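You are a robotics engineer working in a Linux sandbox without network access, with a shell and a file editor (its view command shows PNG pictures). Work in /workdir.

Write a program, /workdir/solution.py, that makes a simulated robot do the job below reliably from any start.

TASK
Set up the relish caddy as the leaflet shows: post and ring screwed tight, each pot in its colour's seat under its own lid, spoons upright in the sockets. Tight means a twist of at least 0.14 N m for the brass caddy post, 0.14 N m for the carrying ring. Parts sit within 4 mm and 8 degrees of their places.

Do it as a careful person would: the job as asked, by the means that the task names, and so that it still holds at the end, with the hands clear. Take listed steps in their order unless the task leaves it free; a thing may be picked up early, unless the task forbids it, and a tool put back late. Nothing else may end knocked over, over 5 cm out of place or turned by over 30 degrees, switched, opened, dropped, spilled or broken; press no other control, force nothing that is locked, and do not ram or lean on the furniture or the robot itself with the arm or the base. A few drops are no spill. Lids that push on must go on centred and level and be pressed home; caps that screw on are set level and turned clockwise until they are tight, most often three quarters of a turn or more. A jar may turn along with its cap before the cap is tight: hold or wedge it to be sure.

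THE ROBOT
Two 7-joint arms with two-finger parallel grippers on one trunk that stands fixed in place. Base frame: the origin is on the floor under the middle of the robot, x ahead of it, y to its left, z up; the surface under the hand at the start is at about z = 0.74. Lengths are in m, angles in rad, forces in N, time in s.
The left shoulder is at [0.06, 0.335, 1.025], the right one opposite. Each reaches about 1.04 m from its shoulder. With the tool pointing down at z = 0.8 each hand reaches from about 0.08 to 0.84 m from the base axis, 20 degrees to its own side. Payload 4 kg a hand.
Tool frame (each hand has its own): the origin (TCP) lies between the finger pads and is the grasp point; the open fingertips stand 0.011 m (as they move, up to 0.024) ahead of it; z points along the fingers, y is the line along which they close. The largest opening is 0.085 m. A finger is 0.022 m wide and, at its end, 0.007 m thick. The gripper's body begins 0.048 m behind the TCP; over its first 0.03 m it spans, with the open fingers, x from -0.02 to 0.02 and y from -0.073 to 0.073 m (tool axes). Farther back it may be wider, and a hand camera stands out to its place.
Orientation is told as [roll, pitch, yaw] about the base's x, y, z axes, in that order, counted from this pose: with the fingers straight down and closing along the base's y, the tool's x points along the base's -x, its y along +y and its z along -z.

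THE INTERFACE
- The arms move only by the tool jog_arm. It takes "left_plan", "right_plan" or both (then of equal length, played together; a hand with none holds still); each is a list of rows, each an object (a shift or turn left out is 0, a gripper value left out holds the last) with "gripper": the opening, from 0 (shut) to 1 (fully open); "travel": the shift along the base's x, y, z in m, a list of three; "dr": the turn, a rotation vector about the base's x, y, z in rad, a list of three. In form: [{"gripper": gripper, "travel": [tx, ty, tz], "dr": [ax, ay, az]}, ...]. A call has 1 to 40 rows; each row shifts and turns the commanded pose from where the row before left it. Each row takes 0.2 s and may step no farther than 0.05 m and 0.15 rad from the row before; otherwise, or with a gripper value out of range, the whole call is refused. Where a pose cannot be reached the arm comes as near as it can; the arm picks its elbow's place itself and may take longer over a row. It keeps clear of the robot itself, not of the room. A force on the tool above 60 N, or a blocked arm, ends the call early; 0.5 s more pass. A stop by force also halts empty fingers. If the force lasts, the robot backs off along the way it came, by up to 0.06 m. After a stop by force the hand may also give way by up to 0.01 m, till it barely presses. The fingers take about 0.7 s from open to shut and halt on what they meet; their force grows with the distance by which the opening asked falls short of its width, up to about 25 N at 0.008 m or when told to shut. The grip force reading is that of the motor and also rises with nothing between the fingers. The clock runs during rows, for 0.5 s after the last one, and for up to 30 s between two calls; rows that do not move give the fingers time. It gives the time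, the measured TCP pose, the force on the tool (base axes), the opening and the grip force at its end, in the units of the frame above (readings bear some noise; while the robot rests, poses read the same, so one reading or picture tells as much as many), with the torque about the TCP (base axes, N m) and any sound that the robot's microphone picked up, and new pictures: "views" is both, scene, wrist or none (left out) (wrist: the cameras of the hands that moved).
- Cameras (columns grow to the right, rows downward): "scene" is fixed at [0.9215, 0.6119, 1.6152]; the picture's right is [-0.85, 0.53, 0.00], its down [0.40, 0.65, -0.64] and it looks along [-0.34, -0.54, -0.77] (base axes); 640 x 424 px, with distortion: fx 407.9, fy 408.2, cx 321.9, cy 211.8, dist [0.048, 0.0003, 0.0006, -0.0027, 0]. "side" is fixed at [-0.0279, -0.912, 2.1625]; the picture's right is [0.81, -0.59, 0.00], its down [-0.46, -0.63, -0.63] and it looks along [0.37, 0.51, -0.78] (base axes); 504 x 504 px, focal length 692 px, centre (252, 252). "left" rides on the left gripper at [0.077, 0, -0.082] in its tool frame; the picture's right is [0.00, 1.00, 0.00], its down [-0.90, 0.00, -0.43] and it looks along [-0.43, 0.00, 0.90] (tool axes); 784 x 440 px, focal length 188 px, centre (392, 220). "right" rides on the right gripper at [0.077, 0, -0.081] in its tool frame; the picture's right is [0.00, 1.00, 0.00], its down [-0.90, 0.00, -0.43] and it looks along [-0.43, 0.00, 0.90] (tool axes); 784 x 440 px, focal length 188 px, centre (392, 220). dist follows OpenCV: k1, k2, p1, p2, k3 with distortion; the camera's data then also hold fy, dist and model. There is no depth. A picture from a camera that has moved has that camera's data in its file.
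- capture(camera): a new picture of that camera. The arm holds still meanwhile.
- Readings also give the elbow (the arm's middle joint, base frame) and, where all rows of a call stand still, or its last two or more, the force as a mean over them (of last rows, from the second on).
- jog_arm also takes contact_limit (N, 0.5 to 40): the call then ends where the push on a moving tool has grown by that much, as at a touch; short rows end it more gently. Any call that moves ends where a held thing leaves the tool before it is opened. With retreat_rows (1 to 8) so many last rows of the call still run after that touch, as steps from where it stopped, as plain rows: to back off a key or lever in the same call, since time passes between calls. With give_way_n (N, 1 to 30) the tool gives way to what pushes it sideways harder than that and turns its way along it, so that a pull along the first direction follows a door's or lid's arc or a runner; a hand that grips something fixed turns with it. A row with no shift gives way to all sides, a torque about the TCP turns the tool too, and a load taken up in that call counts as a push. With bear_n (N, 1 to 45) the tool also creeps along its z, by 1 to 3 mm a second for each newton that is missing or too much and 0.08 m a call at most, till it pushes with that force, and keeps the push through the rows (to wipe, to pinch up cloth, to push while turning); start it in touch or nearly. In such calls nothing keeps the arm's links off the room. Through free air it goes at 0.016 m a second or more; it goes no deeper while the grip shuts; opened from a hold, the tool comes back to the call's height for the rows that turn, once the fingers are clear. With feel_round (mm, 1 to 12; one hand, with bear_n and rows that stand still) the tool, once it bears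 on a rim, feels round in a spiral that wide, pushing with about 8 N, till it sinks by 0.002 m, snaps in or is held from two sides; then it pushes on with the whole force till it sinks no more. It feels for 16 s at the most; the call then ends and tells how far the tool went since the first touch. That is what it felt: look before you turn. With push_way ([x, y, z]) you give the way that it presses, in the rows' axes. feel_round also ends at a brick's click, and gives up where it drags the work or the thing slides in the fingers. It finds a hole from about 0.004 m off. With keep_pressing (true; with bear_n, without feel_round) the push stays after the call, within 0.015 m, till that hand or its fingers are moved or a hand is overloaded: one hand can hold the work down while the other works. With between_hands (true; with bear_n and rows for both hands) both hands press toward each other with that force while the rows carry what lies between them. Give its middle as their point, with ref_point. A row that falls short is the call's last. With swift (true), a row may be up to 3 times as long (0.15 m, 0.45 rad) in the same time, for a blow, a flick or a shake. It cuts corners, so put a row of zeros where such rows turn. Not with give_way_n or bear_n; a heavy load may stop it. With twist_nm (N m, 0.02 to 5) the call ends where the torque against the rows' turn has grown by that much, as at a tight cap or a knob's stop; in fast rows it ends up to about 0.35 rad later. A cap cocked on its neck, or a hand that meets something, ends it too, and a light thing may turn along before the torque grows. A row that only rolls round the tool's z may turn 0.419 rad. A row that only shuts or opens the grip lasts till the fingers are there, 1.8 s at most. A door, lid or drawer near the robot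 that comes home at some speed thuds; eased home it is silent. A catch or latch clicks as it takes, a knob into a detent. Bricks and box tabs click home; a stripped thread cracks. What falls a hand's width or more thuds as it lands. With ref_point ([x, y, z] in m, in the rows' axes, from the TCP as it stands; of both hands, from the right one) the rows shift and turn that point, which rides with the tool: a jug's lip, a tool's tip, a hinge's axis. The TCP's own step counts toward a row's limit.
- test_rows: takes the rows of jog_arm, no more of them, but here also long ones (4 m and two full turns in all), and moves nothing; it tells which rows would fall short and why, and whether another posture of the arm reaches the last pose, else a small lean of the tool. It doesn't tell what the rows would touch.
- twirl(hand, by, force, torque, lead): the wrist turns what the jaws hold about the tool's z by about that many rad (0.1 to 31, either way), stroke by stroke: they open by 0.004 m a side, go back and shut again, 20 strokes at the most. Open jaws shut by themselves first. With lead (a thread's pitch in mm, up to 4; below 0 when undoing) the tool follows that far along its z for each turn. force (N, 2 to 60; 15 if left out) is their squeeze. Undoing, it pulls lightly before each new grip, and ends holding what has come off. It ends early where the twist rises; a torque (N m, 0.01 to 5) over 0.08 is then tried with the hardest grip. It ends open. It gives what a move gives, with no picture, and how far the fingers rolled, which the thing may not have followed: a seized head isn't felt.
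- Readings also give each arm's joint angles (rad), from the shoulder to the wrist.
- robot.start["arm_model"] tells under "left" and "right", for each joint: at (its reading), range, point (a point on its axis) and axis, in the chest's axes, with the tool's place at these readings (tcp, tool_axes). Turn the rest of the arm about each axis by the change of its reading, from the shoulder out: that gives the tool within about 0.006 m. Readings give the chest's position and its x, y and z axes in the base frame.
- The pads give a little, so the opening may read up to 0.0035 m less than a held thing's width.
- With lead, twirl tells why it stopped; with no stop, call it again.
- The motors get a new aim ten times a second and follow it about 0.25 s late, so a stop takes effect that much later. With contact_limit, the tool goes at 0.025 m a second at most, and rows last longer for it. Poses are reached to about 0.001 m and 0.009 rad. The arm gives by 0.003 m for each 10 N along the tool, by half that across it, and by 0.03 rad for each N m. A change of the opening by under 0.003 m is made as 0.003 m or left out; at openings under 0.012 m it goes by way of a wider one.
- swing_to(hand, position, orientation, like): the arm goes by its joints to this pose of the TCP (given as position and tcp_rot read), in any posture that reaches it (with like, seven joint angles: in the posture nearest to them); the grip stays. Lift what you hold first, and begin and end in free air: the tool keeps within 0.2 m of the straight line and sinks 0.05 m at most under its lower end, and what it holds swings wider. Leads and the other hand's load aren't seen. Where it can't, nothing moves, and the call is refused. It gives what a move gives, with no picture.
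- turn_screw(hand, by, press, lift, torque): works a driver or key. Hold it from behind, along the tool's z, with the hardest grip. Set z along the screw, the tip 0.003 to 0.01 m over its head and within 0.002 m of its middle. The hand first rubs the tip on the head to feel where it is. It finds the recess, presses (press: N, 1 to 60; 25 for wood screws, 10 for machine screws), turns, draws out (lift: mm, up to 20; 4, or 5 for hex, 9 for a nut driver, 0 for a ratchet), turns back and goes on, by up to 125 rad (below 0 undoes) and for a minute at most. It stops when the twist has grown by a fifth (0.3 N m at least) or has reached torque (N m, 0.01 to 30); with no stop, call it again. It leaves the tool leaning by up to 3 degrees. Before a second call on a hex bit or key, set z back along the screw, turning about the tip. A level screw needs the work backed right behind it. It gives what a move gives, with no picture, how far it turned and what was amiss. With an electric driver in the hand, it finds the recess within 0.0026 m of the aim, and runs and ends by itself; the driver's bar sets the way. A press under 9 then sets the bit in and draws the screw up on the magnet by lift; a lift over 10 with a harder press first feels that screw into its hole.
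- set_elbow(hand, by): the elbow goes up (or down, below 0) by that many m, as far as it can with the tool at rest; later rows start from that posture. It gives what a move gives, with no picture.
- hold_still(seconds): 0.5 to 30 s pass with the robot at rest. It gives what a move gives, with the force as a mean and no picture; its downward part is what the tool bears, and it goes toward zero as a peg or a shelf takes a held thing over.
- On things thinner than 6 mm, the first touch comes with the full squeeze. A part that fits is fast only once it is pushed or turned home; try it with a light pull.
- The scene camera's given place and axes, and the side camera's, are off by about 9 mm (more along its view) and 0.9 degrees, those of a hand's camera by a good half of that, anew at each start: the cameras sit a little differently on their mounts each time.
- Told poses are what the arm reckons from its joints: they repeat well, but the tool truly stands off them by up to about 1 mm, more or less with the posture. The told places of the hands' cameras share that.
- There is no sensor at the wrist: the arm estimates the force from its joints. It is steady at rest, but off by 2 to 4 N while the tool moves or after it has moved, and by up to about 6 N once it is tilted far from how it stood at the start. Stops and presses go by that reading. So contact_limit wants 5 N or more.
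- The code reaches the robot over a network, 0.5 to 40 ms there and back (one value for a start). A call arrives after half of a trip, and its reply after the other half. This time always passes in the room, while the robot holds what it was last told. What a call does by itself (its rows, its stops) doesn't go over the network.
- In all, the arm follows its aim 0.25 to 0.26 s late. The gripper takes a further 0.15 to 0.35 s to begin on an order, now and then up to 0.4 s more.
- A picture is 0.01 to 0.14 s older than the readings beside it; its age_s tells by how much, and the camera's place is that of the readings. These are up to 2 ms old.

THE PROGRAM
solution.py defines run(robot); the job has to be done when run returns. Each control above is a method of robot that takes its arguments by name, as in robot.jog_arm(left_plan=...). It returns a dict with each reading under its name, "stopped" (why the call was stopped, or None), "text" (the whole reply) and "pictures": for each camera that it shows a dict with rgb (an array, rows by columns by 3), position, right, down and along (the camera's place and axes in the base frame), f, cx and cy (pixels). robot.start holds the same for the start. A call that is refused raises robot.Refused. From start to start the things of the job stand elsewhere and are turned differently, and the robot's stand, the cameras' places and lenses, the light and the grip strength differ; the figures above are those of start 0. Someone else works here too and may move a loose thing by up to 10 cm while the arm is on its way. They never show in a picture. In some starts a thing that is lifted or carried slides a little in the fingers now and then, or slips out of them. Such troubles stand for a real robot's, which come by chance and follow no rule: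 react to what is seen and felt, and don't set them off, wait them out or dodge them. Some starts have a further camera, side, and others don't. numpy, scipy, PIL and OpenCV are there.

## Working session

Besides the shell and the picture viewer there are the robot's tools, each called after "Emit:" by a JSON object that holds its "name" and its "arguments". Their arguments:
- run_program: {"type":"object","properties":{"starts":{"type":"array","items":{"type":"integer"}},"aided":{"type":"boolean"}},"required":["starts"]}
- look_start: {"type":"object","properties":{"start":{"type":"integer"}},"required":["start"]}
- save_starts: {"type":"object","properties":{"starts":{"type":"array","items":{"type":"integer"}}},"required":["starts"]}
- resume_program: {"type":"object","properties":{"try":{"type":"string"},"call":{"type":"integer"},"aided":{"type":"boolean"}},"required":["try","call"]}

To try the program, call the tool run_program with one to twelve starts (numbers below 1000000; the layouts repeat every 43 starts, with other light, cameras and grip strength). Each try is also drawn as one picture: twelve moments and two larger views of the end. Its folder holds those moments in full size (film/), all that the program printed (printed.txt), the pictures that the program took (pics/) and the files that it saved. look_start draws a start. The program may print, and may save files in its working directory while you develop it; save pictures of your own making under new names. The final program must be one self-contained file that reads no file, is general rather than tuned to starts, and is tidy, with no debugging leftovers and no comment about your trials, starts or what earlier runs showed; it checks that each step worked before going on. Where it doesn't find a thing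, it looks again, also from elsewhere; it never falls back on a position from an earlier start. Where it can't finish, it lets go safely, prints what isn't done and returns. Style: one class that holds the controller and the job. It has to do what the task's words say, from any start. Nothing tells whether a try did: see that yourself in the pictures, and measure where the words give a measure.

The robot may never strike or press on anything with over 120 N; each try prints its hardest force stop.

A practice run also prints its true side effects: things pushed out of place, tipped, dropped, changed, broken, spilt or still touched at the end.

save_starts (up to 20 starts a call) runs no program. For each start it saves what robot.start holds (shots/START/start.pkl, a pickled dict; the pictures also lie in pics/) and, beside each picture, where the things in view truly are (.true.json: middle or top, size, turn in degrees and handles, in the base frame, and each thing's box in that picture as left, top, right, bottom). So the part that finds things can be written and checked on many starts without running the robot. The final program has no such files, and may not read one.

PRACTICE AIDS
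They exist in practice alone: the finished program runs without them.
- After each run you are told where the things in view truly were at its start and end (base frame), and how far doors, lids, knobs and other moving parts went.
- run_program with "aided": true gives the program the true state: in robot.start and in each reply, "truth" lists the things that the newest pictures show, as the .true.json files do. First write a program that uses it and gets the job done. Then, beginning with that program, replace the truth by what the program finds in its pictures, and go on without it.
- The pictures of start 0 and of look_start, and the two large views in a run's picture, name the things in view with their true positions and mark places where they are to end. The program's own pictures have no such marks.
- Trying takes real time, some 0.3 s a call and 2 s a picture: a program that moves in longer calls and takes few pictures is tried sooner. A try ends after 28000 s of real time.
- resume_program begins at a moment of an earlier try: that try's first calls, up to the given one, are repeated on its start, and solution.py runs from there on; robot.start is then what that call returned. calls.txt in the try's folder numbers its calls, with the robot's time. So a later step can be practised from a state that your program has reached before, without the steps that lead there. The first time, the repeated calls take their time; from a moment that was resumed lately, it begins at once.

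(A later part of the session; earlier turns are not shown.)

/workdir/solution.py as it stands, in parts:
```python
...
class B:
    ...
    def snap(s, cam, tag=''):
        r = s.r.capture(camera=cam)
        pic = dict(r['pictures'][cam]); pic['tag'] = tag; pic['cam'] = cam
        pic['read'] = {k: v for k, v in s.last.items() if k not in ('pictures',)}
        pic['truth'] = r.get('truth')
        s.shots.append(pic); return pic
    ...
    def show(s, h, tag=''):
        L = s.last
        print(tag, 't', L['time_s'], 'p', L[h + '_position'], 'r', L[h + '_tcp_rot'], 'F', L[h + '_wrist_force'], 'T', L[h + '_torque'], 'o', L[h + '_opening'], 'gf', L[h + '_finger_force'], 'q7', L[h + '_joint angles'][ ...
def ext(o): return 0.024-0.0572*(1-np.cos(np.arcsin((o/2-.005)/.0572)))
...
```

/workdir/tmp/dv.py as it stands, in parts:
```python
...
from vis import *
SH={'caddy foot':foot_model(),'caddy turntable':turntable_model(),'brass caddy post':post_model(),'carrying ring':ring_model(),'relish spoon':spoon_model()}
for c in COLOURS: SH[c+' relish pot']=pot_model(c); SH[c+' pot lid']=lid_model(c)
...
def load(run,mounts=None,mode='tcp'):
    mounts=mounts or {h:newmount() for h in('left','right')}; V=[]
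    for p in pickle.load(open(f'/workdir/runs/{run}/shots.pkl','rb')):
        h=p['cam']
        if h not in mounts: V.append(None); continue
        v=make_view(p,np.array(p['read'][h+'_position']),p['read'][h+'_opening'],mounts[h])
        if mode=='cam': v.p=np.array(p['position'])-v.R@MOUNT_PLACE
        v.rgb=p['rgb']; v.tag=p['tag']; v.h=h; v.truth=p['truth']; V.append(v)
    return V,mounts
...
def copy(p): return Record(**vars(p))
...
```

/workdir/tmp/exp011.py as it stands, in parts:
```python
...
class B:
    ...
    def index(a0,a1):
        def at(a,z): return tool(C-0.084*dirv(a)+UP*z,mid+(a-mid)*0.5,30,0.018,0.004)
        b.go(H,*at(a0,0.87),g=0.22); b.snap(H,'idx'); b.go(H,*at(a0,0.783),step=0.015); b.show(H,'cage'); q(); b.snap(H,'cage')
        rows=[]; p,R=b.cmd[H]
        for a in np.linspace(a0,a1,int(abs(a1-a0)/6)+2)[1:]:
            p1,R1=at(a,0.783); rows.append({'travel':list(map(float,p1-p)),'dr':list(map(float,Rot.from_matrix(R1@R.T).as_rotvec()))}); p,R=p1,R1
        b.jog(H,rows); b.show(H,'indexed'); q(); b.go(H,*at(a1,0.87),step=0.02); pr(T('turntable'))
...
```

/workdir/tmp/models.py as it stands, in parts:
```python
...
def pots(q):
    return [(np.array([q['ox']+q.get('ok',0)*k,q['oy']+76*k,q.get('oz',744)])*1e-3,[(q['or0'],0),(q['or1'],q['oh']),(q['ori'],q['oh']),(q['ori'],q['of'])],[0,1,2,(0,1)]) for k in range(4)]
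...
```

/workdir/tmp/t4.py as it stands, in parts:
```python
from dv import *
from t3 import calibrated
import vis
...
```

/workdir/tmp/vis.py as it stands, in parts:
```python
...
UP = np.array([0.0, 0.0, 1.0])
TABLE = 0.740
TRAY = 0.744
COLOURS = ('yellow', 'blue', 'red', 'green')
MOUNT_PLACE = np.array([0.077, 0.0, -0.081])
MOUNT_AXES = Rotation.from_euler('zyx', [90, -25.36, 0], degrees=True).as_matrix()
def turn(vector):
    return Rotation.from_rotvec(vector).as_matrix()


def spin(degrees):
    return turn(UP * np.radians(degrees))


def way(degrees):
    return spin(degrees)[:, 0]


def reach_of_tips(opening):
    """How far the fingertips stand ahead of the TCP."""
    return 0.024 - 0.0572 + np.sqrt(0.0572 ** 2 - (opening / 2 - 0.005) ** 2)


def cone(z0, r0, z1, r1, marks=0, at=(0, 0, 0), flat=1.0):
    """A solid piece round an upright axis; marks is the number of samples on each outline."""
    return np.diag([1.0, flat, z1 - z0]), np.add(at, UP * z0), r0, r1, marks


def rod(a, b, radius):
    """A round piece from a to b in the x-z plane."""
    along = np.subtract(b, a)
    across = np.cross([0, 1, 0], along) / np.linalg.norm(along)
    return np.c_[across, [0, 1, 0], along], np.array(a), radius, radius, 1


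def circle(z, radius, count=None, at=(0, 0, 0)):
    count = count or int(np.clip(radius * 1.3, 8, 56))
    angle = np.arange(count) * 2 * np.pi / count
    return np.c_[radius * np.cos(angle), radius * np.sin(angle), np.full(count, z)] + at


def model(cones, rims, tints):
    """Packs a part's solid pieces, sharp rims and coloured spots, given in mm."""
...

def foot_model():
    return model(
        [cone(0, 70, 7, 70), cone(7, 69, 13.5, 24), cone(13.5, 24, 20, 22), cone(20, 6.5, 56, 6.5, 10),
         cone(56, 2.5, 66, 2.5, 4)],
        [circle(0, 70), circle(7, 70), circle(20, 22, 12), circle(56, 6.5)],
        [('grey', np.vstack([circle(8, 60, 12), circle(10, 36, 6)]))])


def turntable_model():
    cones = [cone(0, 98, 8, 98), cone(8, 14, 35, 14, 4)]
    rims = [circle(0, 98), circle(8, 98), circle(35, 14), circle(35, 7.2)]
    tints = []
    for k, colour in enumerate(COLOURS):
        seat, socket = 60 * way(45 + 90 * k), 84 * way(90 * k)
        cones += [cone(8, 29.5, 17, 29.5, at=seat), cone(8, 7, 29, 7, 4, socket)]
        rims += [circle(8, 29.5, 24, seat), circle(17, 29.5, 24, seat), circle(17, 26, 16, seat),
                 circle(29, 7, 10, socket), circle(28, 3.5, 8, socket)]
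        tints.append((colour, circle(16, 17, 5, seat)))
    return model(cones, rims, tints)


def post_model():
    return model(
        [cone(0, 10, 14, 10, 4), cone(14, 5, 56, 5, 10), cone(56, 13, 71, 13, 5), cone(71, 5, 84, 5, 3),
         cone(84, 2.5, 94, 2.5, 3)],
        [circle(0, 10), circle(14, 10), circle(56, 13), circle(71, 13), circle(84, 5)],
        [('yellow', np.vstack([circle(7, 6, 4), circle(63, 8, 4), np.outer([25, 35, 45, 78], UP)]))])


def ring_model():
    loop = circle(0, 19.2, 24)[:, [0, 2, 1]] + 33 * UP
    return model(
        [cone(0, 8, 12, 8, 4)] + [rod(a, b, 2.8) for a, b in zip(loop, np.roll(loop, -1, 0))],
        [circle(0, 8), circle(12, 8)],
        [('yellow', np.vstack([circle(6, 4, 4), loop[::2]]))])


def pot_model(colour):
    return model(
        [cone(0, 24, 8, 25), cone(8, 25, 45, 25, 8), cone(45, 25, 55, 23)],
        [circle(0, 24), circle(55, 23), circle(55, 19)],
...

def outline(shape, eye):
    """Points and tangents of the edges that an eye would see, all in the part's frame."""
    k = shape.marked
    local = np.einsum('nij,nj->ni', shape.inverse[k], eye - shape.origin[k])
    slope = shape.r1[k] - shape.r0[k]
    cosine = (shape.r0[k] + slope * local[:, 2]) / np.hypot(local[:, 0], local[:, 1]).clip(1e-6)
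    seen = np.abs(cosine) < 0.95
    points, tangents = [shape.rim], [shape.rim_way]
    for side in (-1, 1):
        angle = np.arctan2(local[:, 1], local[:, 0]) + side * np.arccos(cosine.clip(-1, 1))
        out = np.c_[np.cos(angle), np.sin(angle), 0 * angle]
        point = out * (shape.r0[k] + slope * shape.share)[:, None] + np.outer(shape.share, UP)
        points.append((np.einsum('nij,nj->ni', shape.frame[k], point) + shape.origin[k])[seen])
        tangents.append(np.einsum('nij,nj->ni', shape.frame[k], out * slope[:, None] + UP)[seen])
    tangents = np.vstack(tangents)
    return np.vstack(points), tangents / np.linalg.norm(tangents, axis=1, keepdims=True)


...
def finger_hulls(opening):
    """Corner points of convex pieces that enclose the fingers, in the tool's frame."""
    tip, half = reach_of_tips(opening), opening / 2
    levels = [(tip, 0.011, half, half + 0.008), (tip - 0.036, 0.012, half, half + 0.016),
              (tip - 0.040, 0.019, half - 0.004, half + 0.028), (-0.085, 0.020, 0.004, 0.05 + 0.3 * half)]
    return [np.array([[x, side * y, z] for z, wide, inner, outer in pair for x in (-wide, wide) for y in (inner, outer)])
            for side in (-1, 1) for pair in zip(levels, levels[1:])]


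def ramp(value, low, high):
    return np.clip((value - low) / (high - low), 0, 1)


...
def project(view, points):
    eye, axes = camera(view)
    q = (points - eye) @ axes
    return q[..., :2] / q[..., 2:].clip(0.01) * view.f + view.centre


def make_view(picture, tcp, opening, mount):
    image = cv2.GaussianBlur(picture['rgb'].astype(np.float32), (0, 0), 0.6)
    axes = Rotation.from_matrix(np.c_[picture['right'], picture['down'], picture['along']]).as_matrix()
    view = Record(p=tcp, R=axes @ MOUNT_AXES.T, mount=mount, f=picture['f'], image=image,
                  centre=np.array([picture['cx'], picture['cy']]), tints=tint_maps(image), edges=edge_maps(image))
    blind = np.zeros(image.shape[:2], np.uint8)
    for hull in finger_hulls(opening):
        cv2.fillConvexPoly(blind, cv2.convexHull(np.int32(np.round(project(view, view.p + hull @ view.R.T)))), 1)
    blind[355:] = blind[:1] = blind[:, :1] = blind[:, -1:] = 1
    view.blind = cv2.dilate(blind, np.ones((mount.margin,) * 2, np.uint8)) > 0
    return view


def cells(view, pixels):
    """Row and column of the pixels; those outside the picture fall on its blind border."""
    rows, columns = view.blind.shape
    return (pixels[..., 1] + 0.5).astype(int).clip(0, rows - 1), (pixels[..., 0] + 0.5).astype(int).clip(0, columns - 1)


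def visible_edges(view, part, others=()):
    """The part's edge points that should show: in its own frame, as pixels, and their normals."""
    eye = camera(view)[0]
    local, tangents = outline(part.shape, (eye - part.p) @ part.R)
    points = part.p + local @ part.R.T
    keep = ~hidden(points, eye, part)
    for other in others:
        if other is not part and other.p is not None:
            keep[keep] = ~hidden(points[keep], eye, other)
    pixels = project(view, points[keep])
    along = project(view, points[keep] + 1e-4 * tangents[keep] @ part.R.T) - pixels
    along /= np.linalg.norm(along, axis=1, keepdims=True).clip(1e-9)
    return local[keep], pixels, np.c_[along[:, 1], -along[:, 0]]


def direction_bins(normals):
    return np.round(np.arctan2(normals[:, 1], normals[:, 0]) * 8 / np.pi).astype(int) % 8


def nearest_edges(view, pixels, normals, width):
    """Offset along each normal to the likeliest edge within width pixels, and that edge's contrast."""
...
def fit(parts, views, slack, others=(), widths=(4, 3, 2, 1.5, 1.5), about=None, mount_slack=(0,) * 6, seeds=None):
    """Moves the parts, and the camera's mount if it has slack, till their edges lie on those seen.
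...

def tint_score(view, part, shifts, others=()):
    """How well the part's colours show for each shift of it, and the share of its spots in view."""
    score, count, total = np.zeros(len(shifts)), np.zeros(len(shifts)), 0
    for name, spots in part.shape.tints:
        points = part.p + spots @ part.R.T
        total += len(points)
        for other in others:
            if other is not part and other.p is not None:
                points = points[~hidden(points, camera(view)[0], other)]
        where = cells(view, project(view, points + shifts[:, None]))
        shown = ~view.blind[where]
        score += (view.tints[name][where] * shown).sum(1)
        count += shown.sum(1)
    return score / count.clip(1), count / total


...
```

View /workdir/tmp/a.png

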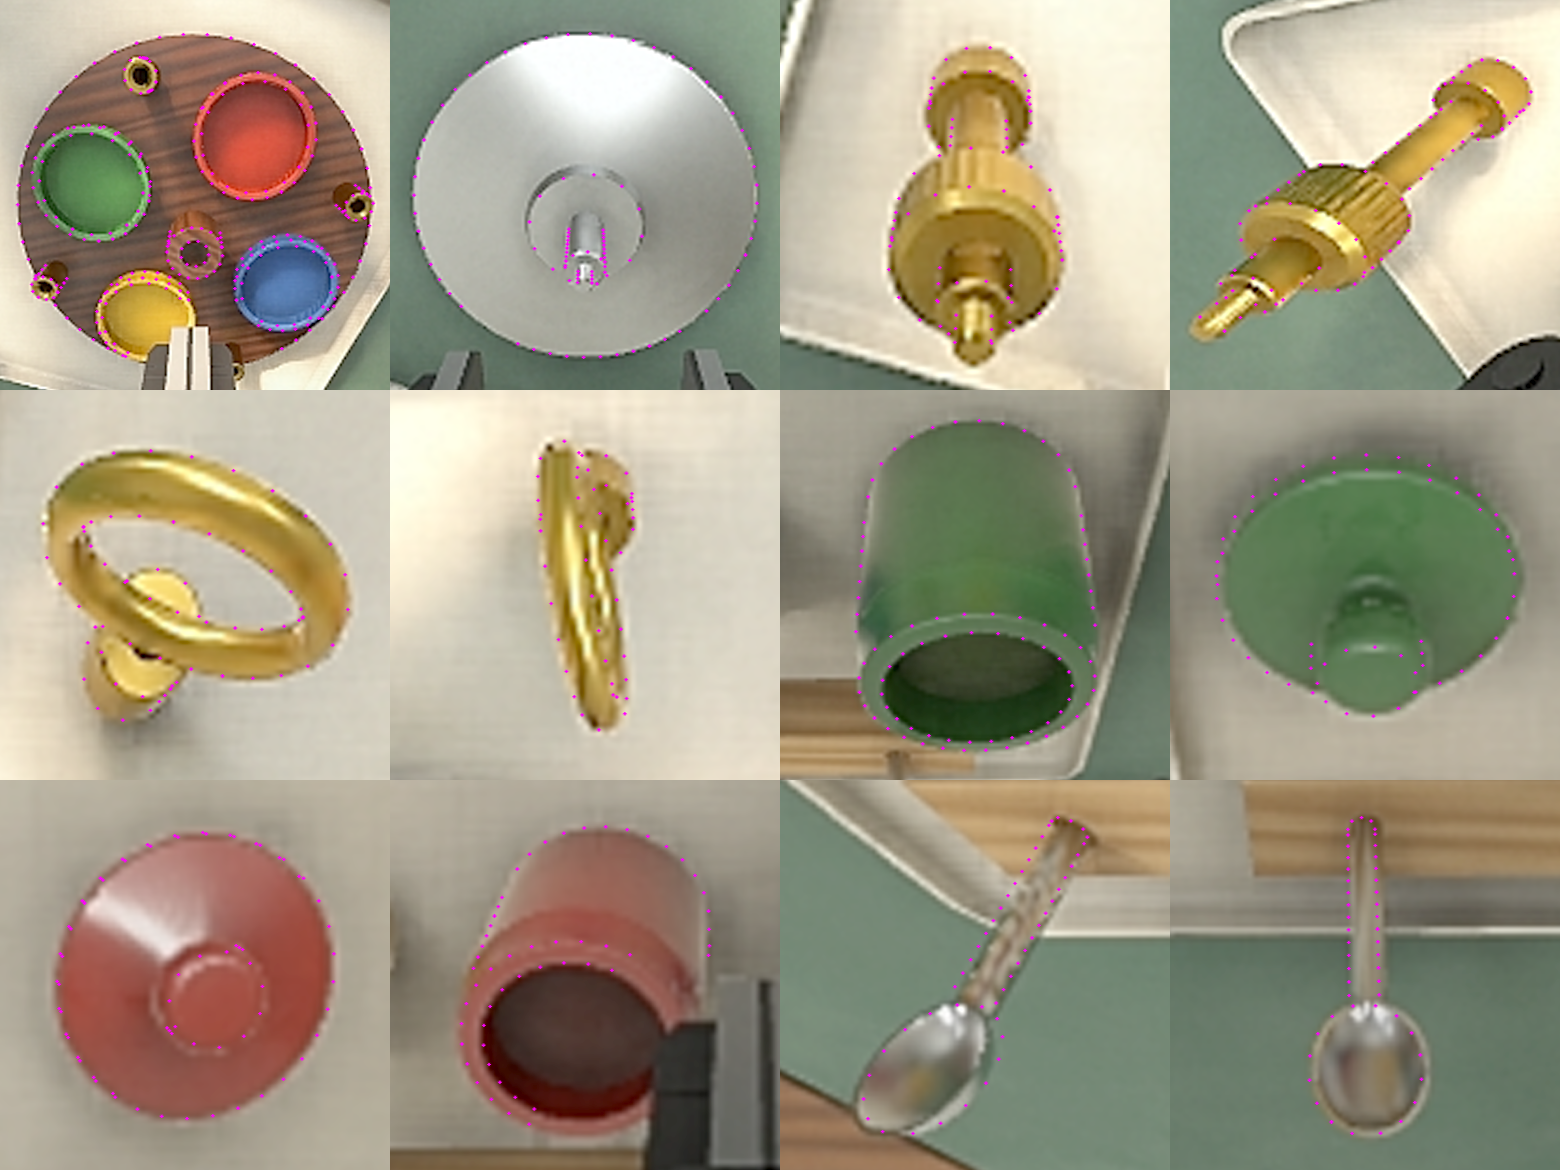

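```bash
cd /workdir; grep -h '|' runs/00[5-9]*/printed.txt runs/01[01]*/printed.txt | cut -c1-330 | sed 's/[0-9]\+\.[0-9]\+/N/g' | sort | uniq -c | sort -rn | head -20; grep -n "twirl" runs/00[5-9]*/solution.py | cut -c1-220; sed -n '/^def run/,$p' runs/009_start0/solution.py; grep -E "^(down|shut|lift|at )" runs/011_start0/printed.txt | cut -c1-190
```

```text
      5    | left joints allow a turn about the tool's z of: [N, -N]
      3    | fingers rolled: N | strokes: 3
      2    | fingers rolled: N | strokes: 2 | stopped: the twist at the wrist rose to the torque asked for
      2    | 
      1    | left joints allow a turn about the tool's z of: [N, -N] | stopped in row 9 (left hand): the torque grew by the amount asked; the commanded pose is now the measured one
      1    | left joints allow a turn about the tool's z of: [N, -N] | stopped in row 7 (left hand): the force on the tool changed by as much as was asked; the commanded pose now lies on the row's line, as far along as the tool got
      1    | left joints allow a turn about the tool's z of: [N, -N] | stopped in row 13 (left hand): the force on the tool changed by as much as was asked; the commanded pose now lies on the row's line, as far along as the tool got
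      1    | left hand out of reach, approached as far as the arm can: row 8 (row 8: joint 7 at its end (1 is at the shoulder); short by N m and N rad) | left joints allow a turn about the tool's z of: [N, -N]
      1    | fingers rolled: N | strokes: 2
runs/005_start0/solution.py:60:        b.last=robot.twirl(hand=L,by=6.0,force=15,torque=0.2,lead=1.0); b.show(L,'twirl'); txt(); tr(['foot','post','turn'])
runs/009_start0/solution.py:56:        b.last=robot.twirl(hand=L,by=1.5,force=f,torque=tq,lead=1.0); b.cmd[L]=b.pose(L); b.show(L,'twirl'); b.txt(); b.tr(['foot','post','turnt'])
def run(robot):
    b = B(robot); L='left'; t0=time.time()
    b.show(L,'begin')
    b.jog(L,[{'gripper':0.45}]); b.jog(L,[{'travel':[0,0,-0.004]}])
    for tq,f in((0.16,25),(0.25,60),(0.5,60)):
        b.last=robot.twirl(hand=L,by=1.5,force=f,torque=tq,lead=1.0); b.cmd[L]=b.pose(L); b.show(L,'twirl'); b.txt(); b.tr(['foot','post','turnt'])
    b.go(L,[0.654,0.047,0.96],None,step=0.02,g=0.45)
    yaw=np.degrees(b.last['left_tcp_rot'][2])%360
    b.jog(L,[{'dr':[0,0,float(np.radians(90-yaw)/12)]}]*12); Y=ori(90)
    b.go(L,[0.595,0.248,0.96],Y); b.go(L,[0.595,0.248,0.85],Y); b.snap(L,'ring over'); b.go(L,[0.595,0.248,0.793],Y,step=0.01); b.show(L,'at ring'); b.snap(L,'ring open')
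    b.jog(L,[{'gripper':0}]); b.show(L,'shut')
    b.go(L,[0.595,0.248,0.86],Y,step=0.01); b.show(L,'lift'); b.tr(['ring'],L)
    b.go(L,[0.595,0.248,0.955],Y); b.go(L,[0.654,0.047,0.955],Y,step=0.03); b.jog(L,[{'dr':[0,0,0.3927]}]*8); Y=b.cmd[L][1]
    b.go(L,[0.654,0.047,0.943],Y,step=0.005); b.show(L,'over'); b.tr(['ring','post'],L)
    b.go(L,[0.654,0.047,0.925],Y,step=0.002,contact_limit=6); b.show(L,'down'); b.tr(['ring','post'],L)
    for k in range(5):
        b.jog(L,[{'dr':[0,0,-0.1963]}]*16); b.show(L,'turn'); b.tr(['ring','post','turnt'],L)
        b.jog(L,[{'gripper':0.65,'travel':[0,0,-0.0005]}]); b.jog(L,[{'dr':[0,0,0.3927]}]*8); b.jog(L,[{'gripper':0}]); b.show(L,'   shut')
    print(time.time()-t0)
    b.save()
at red relish pot t 357.1 p [0.6778, -0.2978, 0.7838] r [0.004, -0.525, 0.002] F [0.6, -1.0, 1.8] T [0.23, 0.08, -0.05] o 0.0665 gf 0.0 q7 1.667 
shut t 358.8 p [0.6775, -0.2988, 0.784] r [0.003, -0.526, -0.005] F [0.5, -1.7, 0.3] T [0.25, 0.08, 0.01] o 0.0499 gf 24.6 q7 1.66 
lift t 360.9 p [0.6777, -0.2986, 0.9031] r [0.003, -0.525, -0.007] F [-0.4, 0.1, -1.8] T [0.08, -0.04, -0.16] o 0.0499 gf 24.4 q7 2.133 
down t 368.0 p [0.5937, 0.03, 0.8079] r [0.004, -0.531, 0.316] F [-1.2, -1.6, 1.7] T [0.25, -0.24, -0.11] o 0.0499 gf 24.6 q7 1.613 STOP
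at red pot lid t 377.5 p [0.5809, -0.2227, 0.7856] r [-0.007, -0.52, 0.0] F [-0.4, -0.8, 1.4] T [0.12, -0.02, -0.06] o 0.0372 gf 0.1 q7 1.14 
shut t 378.6 p [0.5816, -0.2231, 0.7856] r [-0.005, -0.52, 0.0] F [-1.1, 0.0, 1.0] T [0.06, -0.26, -0.1] o 0.018 gf 24.9 q7 1.143 
lift t 381.1 p [0.5806, -0.223, 0.9176] r [-0.007, -0.52, -0.002] F [-0.3, -0.2, -0.7] T [0.16, -0.19, -0.04] o 0.018 gf 24.2 q7 1.827 
down t 387.7 p [0.5886, 0.0267, 0.8581] r [-0.007, -0.52, 0.314] F [-1.5, -0.2, 3.1] T [0.03, -0.07, -0.07] o 0.018 gf 24.8 q7 1.765 STOP
at blue relish pot t 406.0 p [0.6783, -0.2219, 0.7845] r [0.005, -0.522, 0.0] F [-0.6, -0.8, 0.6] T [0.31, -0.12, -0.04] o 0.0655 gf 0.1 q7 1.609 
shut t 407.8 p [0.6783, -0.2218, 0.7842] r [0.005, -0.522, 0.0] F [-0.8, -0.5, 0.5] T [0.16, -0.09, 0.03] o 0.0499 gf 24.8 q7 1.604 
lift t 409.9 p [0.6785, -0.222, 0.9029] r [0.005, -0.522, -0.002] F [0.0, -0.3, -1.9] T [0.03, -0.2, -0.02] o 0.0499 gf 24.8 q7 2.066 
down t 416.3 p [0.5952, 0.0299, 0.8083] r [0.003, -0.522, 0.313] F [-0.7, -0.6, 1.3] T [0.12, 0.01, -0.17] o 0.0499 gf 24.5 q7 1.66 STOP
at blue pot lid t 425.5 p [0.5801, -0.2989, 0.7838] r [0.0, -0.522, 0.0] F [0.2, -0.5, 2.1] T [0.16, 0.06, -0.03] o 0.0372 gf 0.2 q7 1.112 
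shut t 426.6 p [0.5801, -0.2988, 0.7839] r [0.0, -0.522, 0.0] F [0.2, -0.1, 2.2] T [0.18, 0.05, -0.03] o 0.018 gf 24.3 q7 1.11 
lift t 428.9 p [0.5799, -0.299, 0.9153] r [0.0, -0.52, 0.0] F [-0.2, -0.8, -1.0] T [0.1, -0.08, -0.02] o 0.018 gf 24.8 q7 2.096 
down t 435.6 p [0.5866, 0.0253, 0.8559] r [0.0, -0.527, 0.314] F [-0.4, -1.0, 5.8] T [0.04, -0.01, -0.02] o 0.018 gf 24.5 q7 1.785 
at spoon t 452.7 p [0.7515, -0.17, 0.8015] r [-0.002, -0.7, -0.002] F [-0.7, -1.1, 0.4] T [0.27, -0.12, -0.01] o 0.0295 gf 0.0 q7 1.267 
shut t 454.2 p [0.7514, -0.1701, 0.8013] r [-0.002, -0.7, -0.002] F [-0.7, -1.1, 0.7] T [0.25, -0.1, 0.01] o 0.006 gf 23.2 q7 1.267 
lift t 456.4 p [0.7507, -0.1708, 0.9118] r [-0.002, -0.698, -0.002] F [-0.3, -0.6, -0.6] T [0.07, -0.15, -0.08] o 0.006 gf 23.3 q7 1.847 
down t 462.2 p [0.6054, -0.0334, 0.8244] r [0.004, -0.702, 0.66] F [-2.0, -1.2, 5.7] T [-0.03, -0.24, -0.11] o 0.006 gf 24.0 q7 2.325 
```

```bash
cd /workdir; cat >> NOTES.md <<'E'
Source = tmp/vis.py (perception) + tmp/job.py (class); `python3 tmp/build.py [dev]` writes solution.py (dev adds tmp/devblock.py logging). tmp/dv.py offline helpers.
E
python3 - <<'E'
import re
s=open('/workdir/tmp/vis.py').read()
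a=s.index('def foot_model'); b=s.index('def outline')
s=s[:a]+'''def foot_model():
    return model(
        [cone(0, 68.5, 7.7, 69.6), cone(7.7, 69, 13.5, 24), cone(13.5, 24, 20.3, 22), cone(20.3, 6.6, 55.5, 6.6, 10),
         cone(55.5, 2.4, 66, 2.4, 4)],
        [circle(0, 68.5), circle(7.7, 69.6), circle(20.3, 22, 12), circle(55.5, 6.6)],
        [('grey', np.vstack([circle(8, 60, 12), circle(10, 36, 6)]))])


def turntable_model():
    cones = [cone(0, 97.4, 7.7, 97.7), cone(7.7, 14, 35, 14, 4)]
    rims = [circle(0.5, 97.4), circle(7.7, 97.7), circle(35, 14), circle(35, 7)]
    tints = []
    for k, colour in enumerate(COLOURS):
        seat, socket = 1e3 * SEAT_RADIUS * way(45 + 90 * k), 1e3 * SOCKET_RADIUS * way(90 * k)
        cones += [cone(7.7, 29, 17.6, 29.6, at=seat), cone(7.7, 7, 29.7, 7, 4, socket)]
        rims += [circle(8, 29, 24, seat), circle(17.6, 29.6, 24, seat), circle(17.6, 26.1, 16, seat),
                 circle(29.7, 7, 10, socket), circle(29.7, 3.8, 8, socket)]
        tints.append((colour, circle(16, 17, 5, seat)))
    return model(cones, rims, tints)


def post_model():
    return model(
        [cone(0, 10, 14.7, 10, 4), cone(14.7, 5.2, 57.8, 5.2, 10), cone(57.8, 13, 71.5, 13, 5),
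         cone(71.5, 5.3, 84.7, 5.3, 3), cone(84.7, 2.5, 94, 2.5, 3)],
        [circle(0.7, 10), circle(14.7, 10), circle(57.8, 13), circle(71.5, 13), circle(84.7, 5.3)],
        [('yellow', np.vstack([circle(7, 6, 4), circle(63, 8, 4), np.outer([25, 35, 45, 78], UP)]))])


def ring_model():
    loop = circle(0, 19.1, 24)[:, [0, 2, 1]] + 33.8 * UP
    return model(
        [cone(0, 7.8, 13, 7.8, 4)] + [rod(a, b, 2.8) for a, b in zip(loop, np.roll(loop, -1, 0))],
        [circle(0.4, 7.8), circle(13, 7.8)],
        [('yellow', np.vstack([circle(6, 4, 4), loop[::2]]))])


def pot_model(colour):
    return model(
        [cone(0, 24, 2.3, 25), cone(2.3, 25.3, 45, 24.9, 9), cone(45, 24.9, 55, 23.2)],
        [circle(2.3, 25), circle(55, 23.2), circle(55, 18.8)],
        [(colour, np.vstack([circle(54, 21, 10), circle(10, 10, 3)]))])


def lid_model(colour):
    return model(
        [cone(0, 18.5, 6.6, 18.5), cone(6.6, 24.8, 10, 24.7), cone(10, 24.7, 15, 7), cone(15, 7, 20, 7),
         cone(20, 8.8, 28, 8.8, 3), cone(28, 8.8, 29.6, 7.7)],
        [circle(6.6, 24.8), circle(10, 24.7), circle(29.6, 7.7)],
        [(colour, np.vstack([circle(10, 19, 10), circle(25, 4, 3)]))])


def spoon_model(buried=0.0):
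    """A spoon whose handle is out of sight up to the given height."""
    angle = np.linspace(0.1, np.pi - 0.1, 9)
    bowl = np.c_[83 - 14.5 * np.cos(angle), 10.5 * np.sin(angle)]
    return model(
        [cone(buried, 2.9, 68, 2.9, int(68 - buried) // 3)]
        + [cone(*a, *b, 2, flat=1 / 3) for a, b in zip(bowl, bowl[1:])],
        [circle(buried + 0.3, 2.9, 12)],
        [('grey', np.outer([78, 83, 88], UP))])


'''+s[b:]
s=s.replace("COLOURS = (","SEAT_RADIUS = 0.060\nSOCKET_RADIUS = 0.084\nCOLOURS = (")
s=s.replace('''    levels = [(tip, 0.011, half, half + 0.008), (tip - 0.036, 0.012, half, half + 0.016),
              (tip - 0.040, 0.019, half - 0.004, half + 0.028), (-0.085, 0.020, 0.004, 0.05 + 0.3 * half)]''','''    levels = [(tip, 0.011, half, half + 0.007), (tip - 0.035, 0.012, half, half + 0.012),
              (tip - 0.045, 0.019, half - 0.002, half + 0.029), (-0.078, 0.020, 0.004, 0.058 + 0.35 * half)]''')
a=s.index('def tint_score'); 
s=s[:a]+'''def tint_score(view, part, shifts):
    """How well the part's colours show for each shift of it, and the share of its spots in view."""
    score, count, total = np.zeros(len(shifts)), np.zeros(len(shifts)), 0
    for name, spots in part.shape.tints:
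        where = cells(view, project(view, part.p + spots @ part.R.T + shifts[:, None]))
        shown = ~view.blind[where]
        score += (view.tints[name][where] * shown).sum(1)
        count += shown.sum(1)
        total += len(spots)
    return (score + 0.4) / (count + 0.5), count / total


def rough_score(views, part, shifts):
    """A tolerant measure of how well edges and colours agree with the views, for each shift of the part."""
    score, weight = np.zeros(len(shifts)), np.zeros(len(shifts))
    for view in views:
        local, _, normals = visible_edges(view, part)
        every = slice(None, None, len(local) // 100 + 1)
        where = cells(view, project(view, part.p + local[every] @ part.R.T + shifts[:, None]))
        shown = ~view.blind[where]
        strength = (view.soft_edges[(direction_bins(normals[every]), *where)] * shown).mean(1)
        score += strength * (0.3 + tint_score(view, part, shifts)[0])
        weight += shown.mean(1)
    return score / (weight + 0.3)


def support(views, part, others=()):
    """How much of the part's edges and colours the views confirm, and the largest share of it in view."""
    sums, most = np.zeros(3), 0.0
    for view in views:
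        _, pixels, normals = visible_edges(view, part, others)
        shown = ~view.blind[cells(view, pixels)]
        if shown.sum() < 8:
            continue
        share = shown.sum() / len(visible_edges(view, part)[0])
        pixels, normals = pixels[shown], normals[shown]
        offset, _ = nearest_edges(view, pixels, normals, 1.5)
        strength = view.edges[(direction_bins(normals), *cells(view, pixels + normals * offset[:, None]))]
        edges = np.mean(strength * ramp(np.abs(offset), 1.6, 0.6))
        sums += share * np.array([edges, tint_score(view, part, np.zeros((1, 3)))[0][0], 1])
        most = max(most, share)
    edges, tint = sums[:2] / max(sums[2], 1e-6)
    return Record(edges=edges, tint=tint, share=most, merit=edges * ramp(tint, -0.1, 0.7) * ramp(most, 0.05, 0.3))


def lattice(half, step, first=(1, 0, 0), second=(0, 1, 0)):
    """Shifts on a square grid in the plane of two directions."""
    ticks = np.arange(-round(half / step), round(half / step) + 1) * step
    return (ticks[:, None, None] * np.array(first) + ticks[:, None] * np.array(second)).reshape(-1, 3)


def candidates(shape, views, poses, shifts, count):
    """The likeliest distinct poses of a part, among the given poses with each of the shifts."""
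    found = []
    for p, R in poses:
        part = Record(shape=shape, p=p, R=R)
        tints, shares = np.array([tint_score(view, part, shifts[::3]) for view in views]).transpose(1, 0, 2)
        if ((tints * shares).sum(0) / shares.sum(0).clip(0.3)).max() > 0.3 or len(poses) == 1:
            score = rough_score(views, part, shifts)
            found.append((score.max(), p + shifts[score.argmax()], R))
    chosen = []
    for _, p, R in sorted(found, key=lambda entry: -entry[0]):
        if len(chosen) < count and all(np.linalg.norm(p - c.p) > 0.006 or np.abs(R - c.R).max() > 0.2 for c in chosen):
            chosen.append(Record(shape=shape, p=p, R=R))
    return chosen


def distance(points, part):
    """The least distance from the points to the part."""
    shape = part.shape
    q = np.einsum('nij,mnj->mni', shape.inverse, ((points - part.p) @ part.R)[:, None] - shape.origin)
    radial = 1e-3 * (np.hypot(q[..., 0], q[..., 1]) - shape.r0 - (shape.r1 - shape.r0) * q[..., 2].clip(0, 1))
    axial = np.maximum(-q[..., 2], q[..., 2] - 1) * np.linalg.norm(shape.frame[:, :, 2], axis=1)
    return (np.hypot(radial.clip(0), axial.clip(0)) + np.maximum(radial, axial).clip(None, 0)).min()


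def hand_points(opening):
    """Points on the fingers, the gripper's body and the camera, in the tool's frame."""
    points = []
    for hull in finger_hulls(opening):
        corners = hull.reshape(2, 2, 2, 3)
        corners = np.concatenate([corners, corners.mean(1, keepdims=True)], 1)
        points += [(corners[0] + t * (corners[1] - corners[0])).reshape(-1, 3) for t in np.linspace(0, 1, 5)]
    points += [circle(z, 0.045, 12) for z in (-0.085, -0.12, -0.16)]
    points += [MOUNT_PLACE + [x, y, z] for x in (-0.02, 0.015) for y in (-0.025, 0, 0.025) for z in (-0.025, 0.005)]
    points.append([[x, y, -0.048] for x in (-0.02, 0.02) for y in (-0.02, 0, 0.02)])
    return np.vstack(points)
'''
s=s.replace('''    blind = np.zeros(image.shape[:2], np.uint8)
''','''    view.soft_edges = np.array([cv2.GaussianBlur(cv2.dilate(edges, np.ones((3, 3))), (0, 0), 0.8) for edges in view.edges])
    blind = np.zeros(image.shape[:2], np.uint8)
''')
s=s.replace('''        if other is not part and other.p is not None:
            keep[keep]''','''        if other is not part:
            keep[keep]''')
open('/workdir/tmp/vis.py','w').write(s)
E
cat > tmp/job.py <<'E'
SHOULDER = {'left': np.array([0.06, 0.335, 1.025]), 'right': np.array([0.06, -0.335, 1.025])}
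ELBOW_UP = {'left': [0.0, 0.6, -0.6, 1.3, 0.3, 1.4, 2.5], 'right': [-0.6, 0.6, -1.4, 1.4, 0.6, 1.6, 2.4]}
LEAST_YAW = {'left': -25, 'right': -275}
REST = {'left': ([0.40, 0.46, 1.0], 30), 'right': ([0.42, -0.36, 1.0], 0)}
STATIONS = {'left': [(0.66, 0.22), (0.66, 0.48), (0.60, 0.02), (0.54, 0.34), (0.54, 0.60), (0.50, 0.14)],
            'right': [(0.66, -0.34), (0.64, -0.10), (0.56, 0.08), (0.54, -0.22), (0.60, -0.50), (0.50, -0.02)]}
WRIST, ARM = 0.3095, 0.728
PITCH, THREAD_TURNS, TWIST = 0.001, 4, 0.22


def kind(hand, spot, depth, width, play, tilt, top, period, seat, lead, least=0.45):
    """How a sort of part is handled; lengths in mm, angles in degrees.

    spot: height of the grasp on the part; depth: how far the fingertips pass it; width: the part's width there;
    play: extra opening; tilt: lean of the tool; period: turn after which the part looks the same (0: any);
    seat: height of its base over the table when set in; lead: the way it goes down into its place;
    least: the edge support at which it counts as seen.
    """
    lengths = dict(spot=spot, depth=depth, width=width, play=play, top=top, seat=seat, lead=lead)
    return Record(hand=hand, tilt=tilt, period=period, least=least, **{k: v * 1e-3 for k, v in lengths.items()})


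FOOT = kind('left', 44, 12, 13, 24, 0, 67, 0, 0, 0)
TURNTABLE = kind('left', 24, 12, 28, 16, 0, 35, 360, 20, 47, 0.42)
POST = kind('left', 64.5, 14, 26, 16, 0, 94, 0, 60, 7)
RING = kind('left', 34, 9, 5.5, 26, 0, 56, 180, 145, 5)
POT = kind('right', 38, 13, 50, 13, 30, 55, 0, 28, 10)
LID = kind('right', 25, 5, 18, 16, 30, 30, 0, 76.5, 7)
SPOON = kind('right', 46, 8, 6, 28, 40, 98, 180, 28, 22, 0.36)


def attitude(yaw, tilt=0.0):
    """The tool's axes when it heads toward yaw and its fingers lean forward by tilt."""
    return spin(yaw) @ turn([0, -np.radians(tilt), 0]) @ np.diag([-1.0, 1.0, -1.0])


def rotation_vector(R):
    return Rotation.from_matrix(R).as_rotvec()


def bearing(vector):
    return np.degrees(np.arctan2(vector[1], vector[0]))


def wrap(degrees, period=360):
    return (degrees + period / 2) % period - period / 2


def yaw_of(hand, R):
    """The tool's heading, counted through the range that this hand's wrist can turn."""
    return (bearing(R[:, 1]) - 90 - LEAST_YAW[hand]) % 360 + LEAST_YAW[hand]


def righting(axis):
    """The least rotation that stands the axis upright."""
    normal = np.cross(axis, UP)
    return turn(normal / max(np.linalg.norm(normal), 1e-9) * np.arccos(np.clip(axis[2], -1, 1)))


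def at_height(p, z):
    return np.array([p[0], p[1], z])


def line(hand, start, end, step):
    """Poses from start to end, turning the way round that the wrist allows."""
    (p, R), (q, Q) = start, end
    first, last = yaw_of(hand, R), yaw_of(hand, Q)
    lean = rotation_vector(spin(-last) @ Q @ (spin(-first) @ R).T)
    angle = np.radians(abs(last - first)) + np.linalg.norm(lean)
    count = int(max(1, np.ceil(np.linalg.norm(q - p) / step), np.ceil(angle / 0.14)))
    return [(p + t * (q - p), spin(first + t * (last - first)) @ turn(t * lean) @ spin(-first) @ R)
            for t in np.arange(1, count + 1) / count]


def within_reach(hand, p, R):
    return np.linalg.norm(p - WRIST * R[:, 2] - SHOULDER[hand]) < ARM


def grasp_pose(part, yaw, tilt):
    sort, R = part.kind, attitude(yaw, tilt)
    return part.p + sort.spot * part.R[:, 2] - R[:, 2] * (reach_of_tips(sort.width) - sort.depth), R


class RelishCaddy:
    """Assembles the caddy: the left hand builds the stand, the right hand loads it."""

    def __init__(self, robot):
        self.robot = robot
        self.now = robot.start
        self.aim = {hand: self.pose(hand) for hand in SHOULDER}
        self.mounts = {hand: Record(p=MOUNT_PLACE, R=MOUNT_AXES, margin=17) for hand in SHOULDER}
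        self.load = {hand: None for hand in SHOULDER}
        self.parts = []
        self.foot = self.add('foot', FOOT, foot_model())
        self.turntable = self.add('turntable', TURNTABLE, turntable_model())
        self.post = self.add('post', POST, post_model())
        self.ring = self.add('ring', RING, ring_model())
        self.pots = [self.add(f'{colour} pot', POT, pot_model(colour)) for colour in COLOURS]
        self.lids = [self.add(f'{colour} lid', LID, lid_model(colour)) for colour in COLOURS]
        self.spoons = [self.add(f'spoon {k + 1}', SPOON, spoon_model(22)) for k in range(4)]
        for k, (pot, lid) in enumerate(zip(self.pots, self.lids)):
            pot.berth = lid.berth = SEAT_RADIUS * way(45 + 90 * k)

    def add(self, name, sort, shape):
        part = Record(name=name, kind=sort, shape=shape, p=None, R=np.eye(3), berth=np.zeros(3), mounted=False, done=False)
        self.parts.append(part)
        return part

    # Moving

    def pose(self, hand):
        R = Rotation.from_euler('xyz', self.now[f'{hand}_tcp_rot']).as_matrix() @ attitude(0)
        return np.array(self.now[f'{hand}_position']), R

    def opening(self, hand):
        return self.now[f'{hand}_opening']

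    def note(self, hand, reply, follow_tool):
        """Takes in a reply. The record of the commanded pose is drawn toward the measured one."""
        self.now = reply
        (p, R), (q, Q) = self.aim[hand], self.pose(hand)
        share = 1.0 if follow_tool else 0.5
        self.aim[hand] = p + share * (q - p), turn(share * rotation_vector(Q @ R.T)) @ R
        load = self.load[hand]
        if load:
            load.part.p, load.part.R = q + Q @ load.p, Q @ load.R

    def follow(self, hand, poses, opening=None, **limits):
        """Runs through the poses, one row each. Tells whether the tool got to the end."""
        for first in range(0, len(poses), 40):
            rows, (p, R) = [], self.aim[hand]
            for q, Q in poses[first:first + 40]:
                shift, twist = np.round(q - p, 4), np.round(rotation_vector(Q @ R.T), 4)
                rows.append({'travel': shift.tolist(), 'dr': twist.tolist()})
                p, R = p + shift, turn(twist) @ R
            if opening is not None:
                rows[0]['gripper'] = float(np.clip(opening / 0.085, 0, 1))
            reply = self.robot.jog_arm(**{f'{hand}_plan': rows}, **limits)
            self.aim[hand] = p, R
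            short = bool(reply['stopped']) or np.linalg.norm(reply[f'{hand}_position'] - p) > 0.008
            self.note(hand, reply, short or 'bear_n' in limits)
            if short:
                return False
        return True

    def move(self, hand, p, R=None, step=0.03, **options):
        end = np.array(p), self.aim[hand][1] if R is None else R
        return self.follow(hand, line(hand, self.aim[hand], end, step), **options)

    def shift(self, hand, by, **options):
        return self.move(hand, self.aim[hand][0] + by, **options)

    def grip(self, hand, opening):
        self.follow(hand, [self.aim[hand]], opening)

    def clearance(self, hand, poses, opening, spare=()):
        """Least distance of the hand and its load from the known parts, and their lowest point."""
        local, load = hand_points(opening), self.load[hand]
        if load:
            local = np.vstack([local, load.p + outline(load.part.shape, np.ones(3))[0][::3] @ load.R.T])
            spare = [*spare, load.part]
        points = np.vstack([p + local @ R.T for p, R in poses])
        gaps = [0.05]
        for part in self.known():
            near = points[np.linalg.norm(points - part.p, axis=1) < 0.125]
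            if len(near) and not any(part is other for other in spare):
                gaps.append(distance(near, part))
        return min(gaps), points[:, 2].min()

    def travel(self, hand, p, R, opening=None):
        """Goes up, across and down, as low as clears the parts."""
        start, S = self.aim[hand]
        wide = max(self.opening(hand), opening or 0)
        for z in np.arange(max(start[2], p[2]), 1.1, 0.008):
            over = at_height(start, z), S
            gap, lowest = self.clearance(hand, line(hand, over, (at_height(p, z), R), 0.012), wide)
            if gap > 0.009 and lowest > TRAY + 0.064:
                break
        pace = 0.025 if self.load[hand] else 0.04
        poses = []
        for a, b in ((start, S), over), (over, (at_height(p, z), R)), ((at_height(p, z), R), (np.array(p), R)):
            if np.linalg.norm(a[0] - b[0]) + np.abs(a[1] - b[1]).max() > 1e-4:
                poses += line(hand, a, b, pace) + [b]
        return self.follow(hand, poses, opening)

    def rest(self, hand):
        place, yaw = REST[hand]
        self.travel(hand, np.array(place), attitude(yaw))

    def take_up_posture(self, hand):
        """Brings an arm whose wrist is wound the other way round into the usual posture."""
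        if self.now[f'{hand}_joint angles'][6] < 0:
            place = REST[hand][0][:2] + [1.05]
            self.note(hand, self.robot.swing_to(hand=hand, position=place, orientation=[0, 0, 0], like=ELBOW_UP[hand]), True)

    # Looking

    def known(self, but=None):
        return [part for part in self.parts if part.p is not None and part is not but]

    def look(self, hand):
        picture = self.robot.capture(camera=hand)['pictures'][hand]
        return make_view(picture, self.pose(hand)[0], self.opening(hand), self.mounts[hand])

    def look_from(self, hand, p, R):
        self.travel(hand, np.array(p), R, None if self.load[hand] else 0)
        return self.look(hand)

    def look_from_station(self, hand, place):
        return self.look_from(hand, [*place, 0.96], attitude(20 if hand == 'left' else -5))

    def best_match(self, part, views, poses, shifts, slack, count, **options):
        """Fits the likeliest candidates to the views and gives the one that is best confirmed."""
        others = self.known(part)
        best = Record(score=Record(merit=0.0))
        for guess in candidates(part.shape, views, poses, shifts, count):
            fit([guess], views, slack, others, **options)
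            guess.score = support(views, guess, others)
            if guess.score.merit > best.score.merit:
                best = guess
        return best

    def adopt(self, part, match):
        """Takes over a match's pose if it is good enough; what rides on the turntable goes along with it."""
        if match.score.merit < part.kind.least:
            return False
        if part is self.turntable and part.mounted:
            change = match.R @ part.R.T
            for rider in self.pots + self.lids + self.spoons:
                if rider.mounted:
                    rider.p, rider.R = match.p + change @ (rider.p - part.p), change @ rider.R
            for other in self.foot, self.post, self.ring:
                if other.mounted:
                    other.p = other.p + match.p - part.p
        part.p, part.R = match.p, match.R
        return True

    def track(self, views, part, half=0.008, rise=0.0):
        """Measures a part that stands about where it is thought to be."""
        turns = (-12, -8, -4, 0, 4, 8, 12) if part.kind.period else (0,)
        slack = [0.01, 0.01, rise, 0, 0, 0.2 * bool(part.kind.period)]
        poses = [(part.p, spin(angle) @ part.R) for angle in turns]
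        return self.adopt(part, self.best_match(part, views, poses, lattice(half, 0.001), slack, 2))

    def seek(self, views, part, centre, half):
        """Searches a rectangle for a part that stands upright."""
        step = 0.003 if part.kind is TURNTABLE else 0.002
        shifts, tile = lattice(11 * step, step), 23 * step
        xs, ys = (c + tile * (np.arange(n) - (n - 1) / 2) for c, n in zip(centre, np.ceil(2 * np.array(half) / tile)))
        z = part.p[2] if part.mounted else TABLE if part.kind is FOOT else TRAY
        turns = range(0, part.kind.period or 1, {360: 10, 180: 20}.get(part.kind.period, 1))
        poses = [(np.array([x, y, z]), spin(angle)) for x in xs for y in ys for angle in turns]
        slack = [0.01, 0.01, 0.005, 0, 0, 0.2 * bool(part.kind.period)]
        match = self.best_match(part, views, poses, shifts, slack, 8)
        if match.score.merit < part.kind.least:
            return False
        if views[0].mount.margin < 10:
            slack[2] = 0
            heights = [z] if part.mounted else [TABLE, TRAY]
            match = max((self.best_match(part, views, [(at_height(match.p, height), match.R)], lattice(0.01, 0.001), slack, 1)
                         for height in heights), key=lambda found: found.score.merit)
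        else:
            match.p = at_height(match.p, z)
        return self.adopt(part, match)

    def survey(self, hand, parts, views):
        """Looks over this hand's side of the table, from more and more places, till the parts are found."""
        centre = 0.62, 0.30 if hand == 'left' else -0.16
        for count, place in enumerate(STATIONS[hand]):
            views.append(self.look_from_station(hand, place))
            if count:
                parts = [part for part in parts if not self.seek(views[-2:], part, centre, (0.21, 0.40))]
                if not parts:
                    return
        raise RuntimeError('could not find: ' + ', '.join(part.name for part in parts))

    def calibrate(self, hand, parts, views):
        """Finds how the camera truly sits on the hand, from views of the same parts at different headings."""
        mount, seeds = self.mounts[hand], []
        for view in views:
            seeds.append([])
            for part in parts:
                slack = [0.01, 0.01, 0.008, 0.02, 0.02, 0.1 * bool(part.kind.period)]
                seed = self.best_match(part, [view], [(part.p, part.R)], lattice(0.026, 0.002), slack, 1,
                                       widths=(5, 4, 3, 2, 1.5))
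                seeds[-1].append(seed if seed.score.merit > 0.45 and seed.score.share > 0.6 else None)
        if sum(any(row) for row in seeds) < len(views) - 1:
            return False
        fit(parts, views, [0.02, 0.02, 0, 0, 0, 0.1], parts, (2, 2, 2, 1.5, 1.5, 1.5),
            mount_slack=[0.006] * 3 + [0.01] * 3, seeds=seeds)
        mount.margin = 7
        return np.median([support(views, part, parts).edges for part in parts]) > 0.45

    def get_to_know(self, hand, parts, hub, poses):
        """Finds this hand's parts and calibrates its camera on them."""
        for _ in range(3):
            self.mounts[hand] = Record(p=MOUNT_PLACE, R=MOUNT_AXES, margin=17)
            views = []
            self.survey(hand, parts, views)
            middle = np.mean([part.p for part in hub], 0)
            views += [self.look_from(hand, middle + offset, attitude(yaw, tilt)) for offset, yaw, tilt in poses]
            if self.calibrate(hand, parts, views):
                return views
        raise RuntimeError(f'the {hand} camera could not be calibrated')

    def find_spoons(self, views):
        """Finds the spoons that are not yet known, which stand behind the pots."""
        middle = np.median([pot.p for pot in self.pots], 0)
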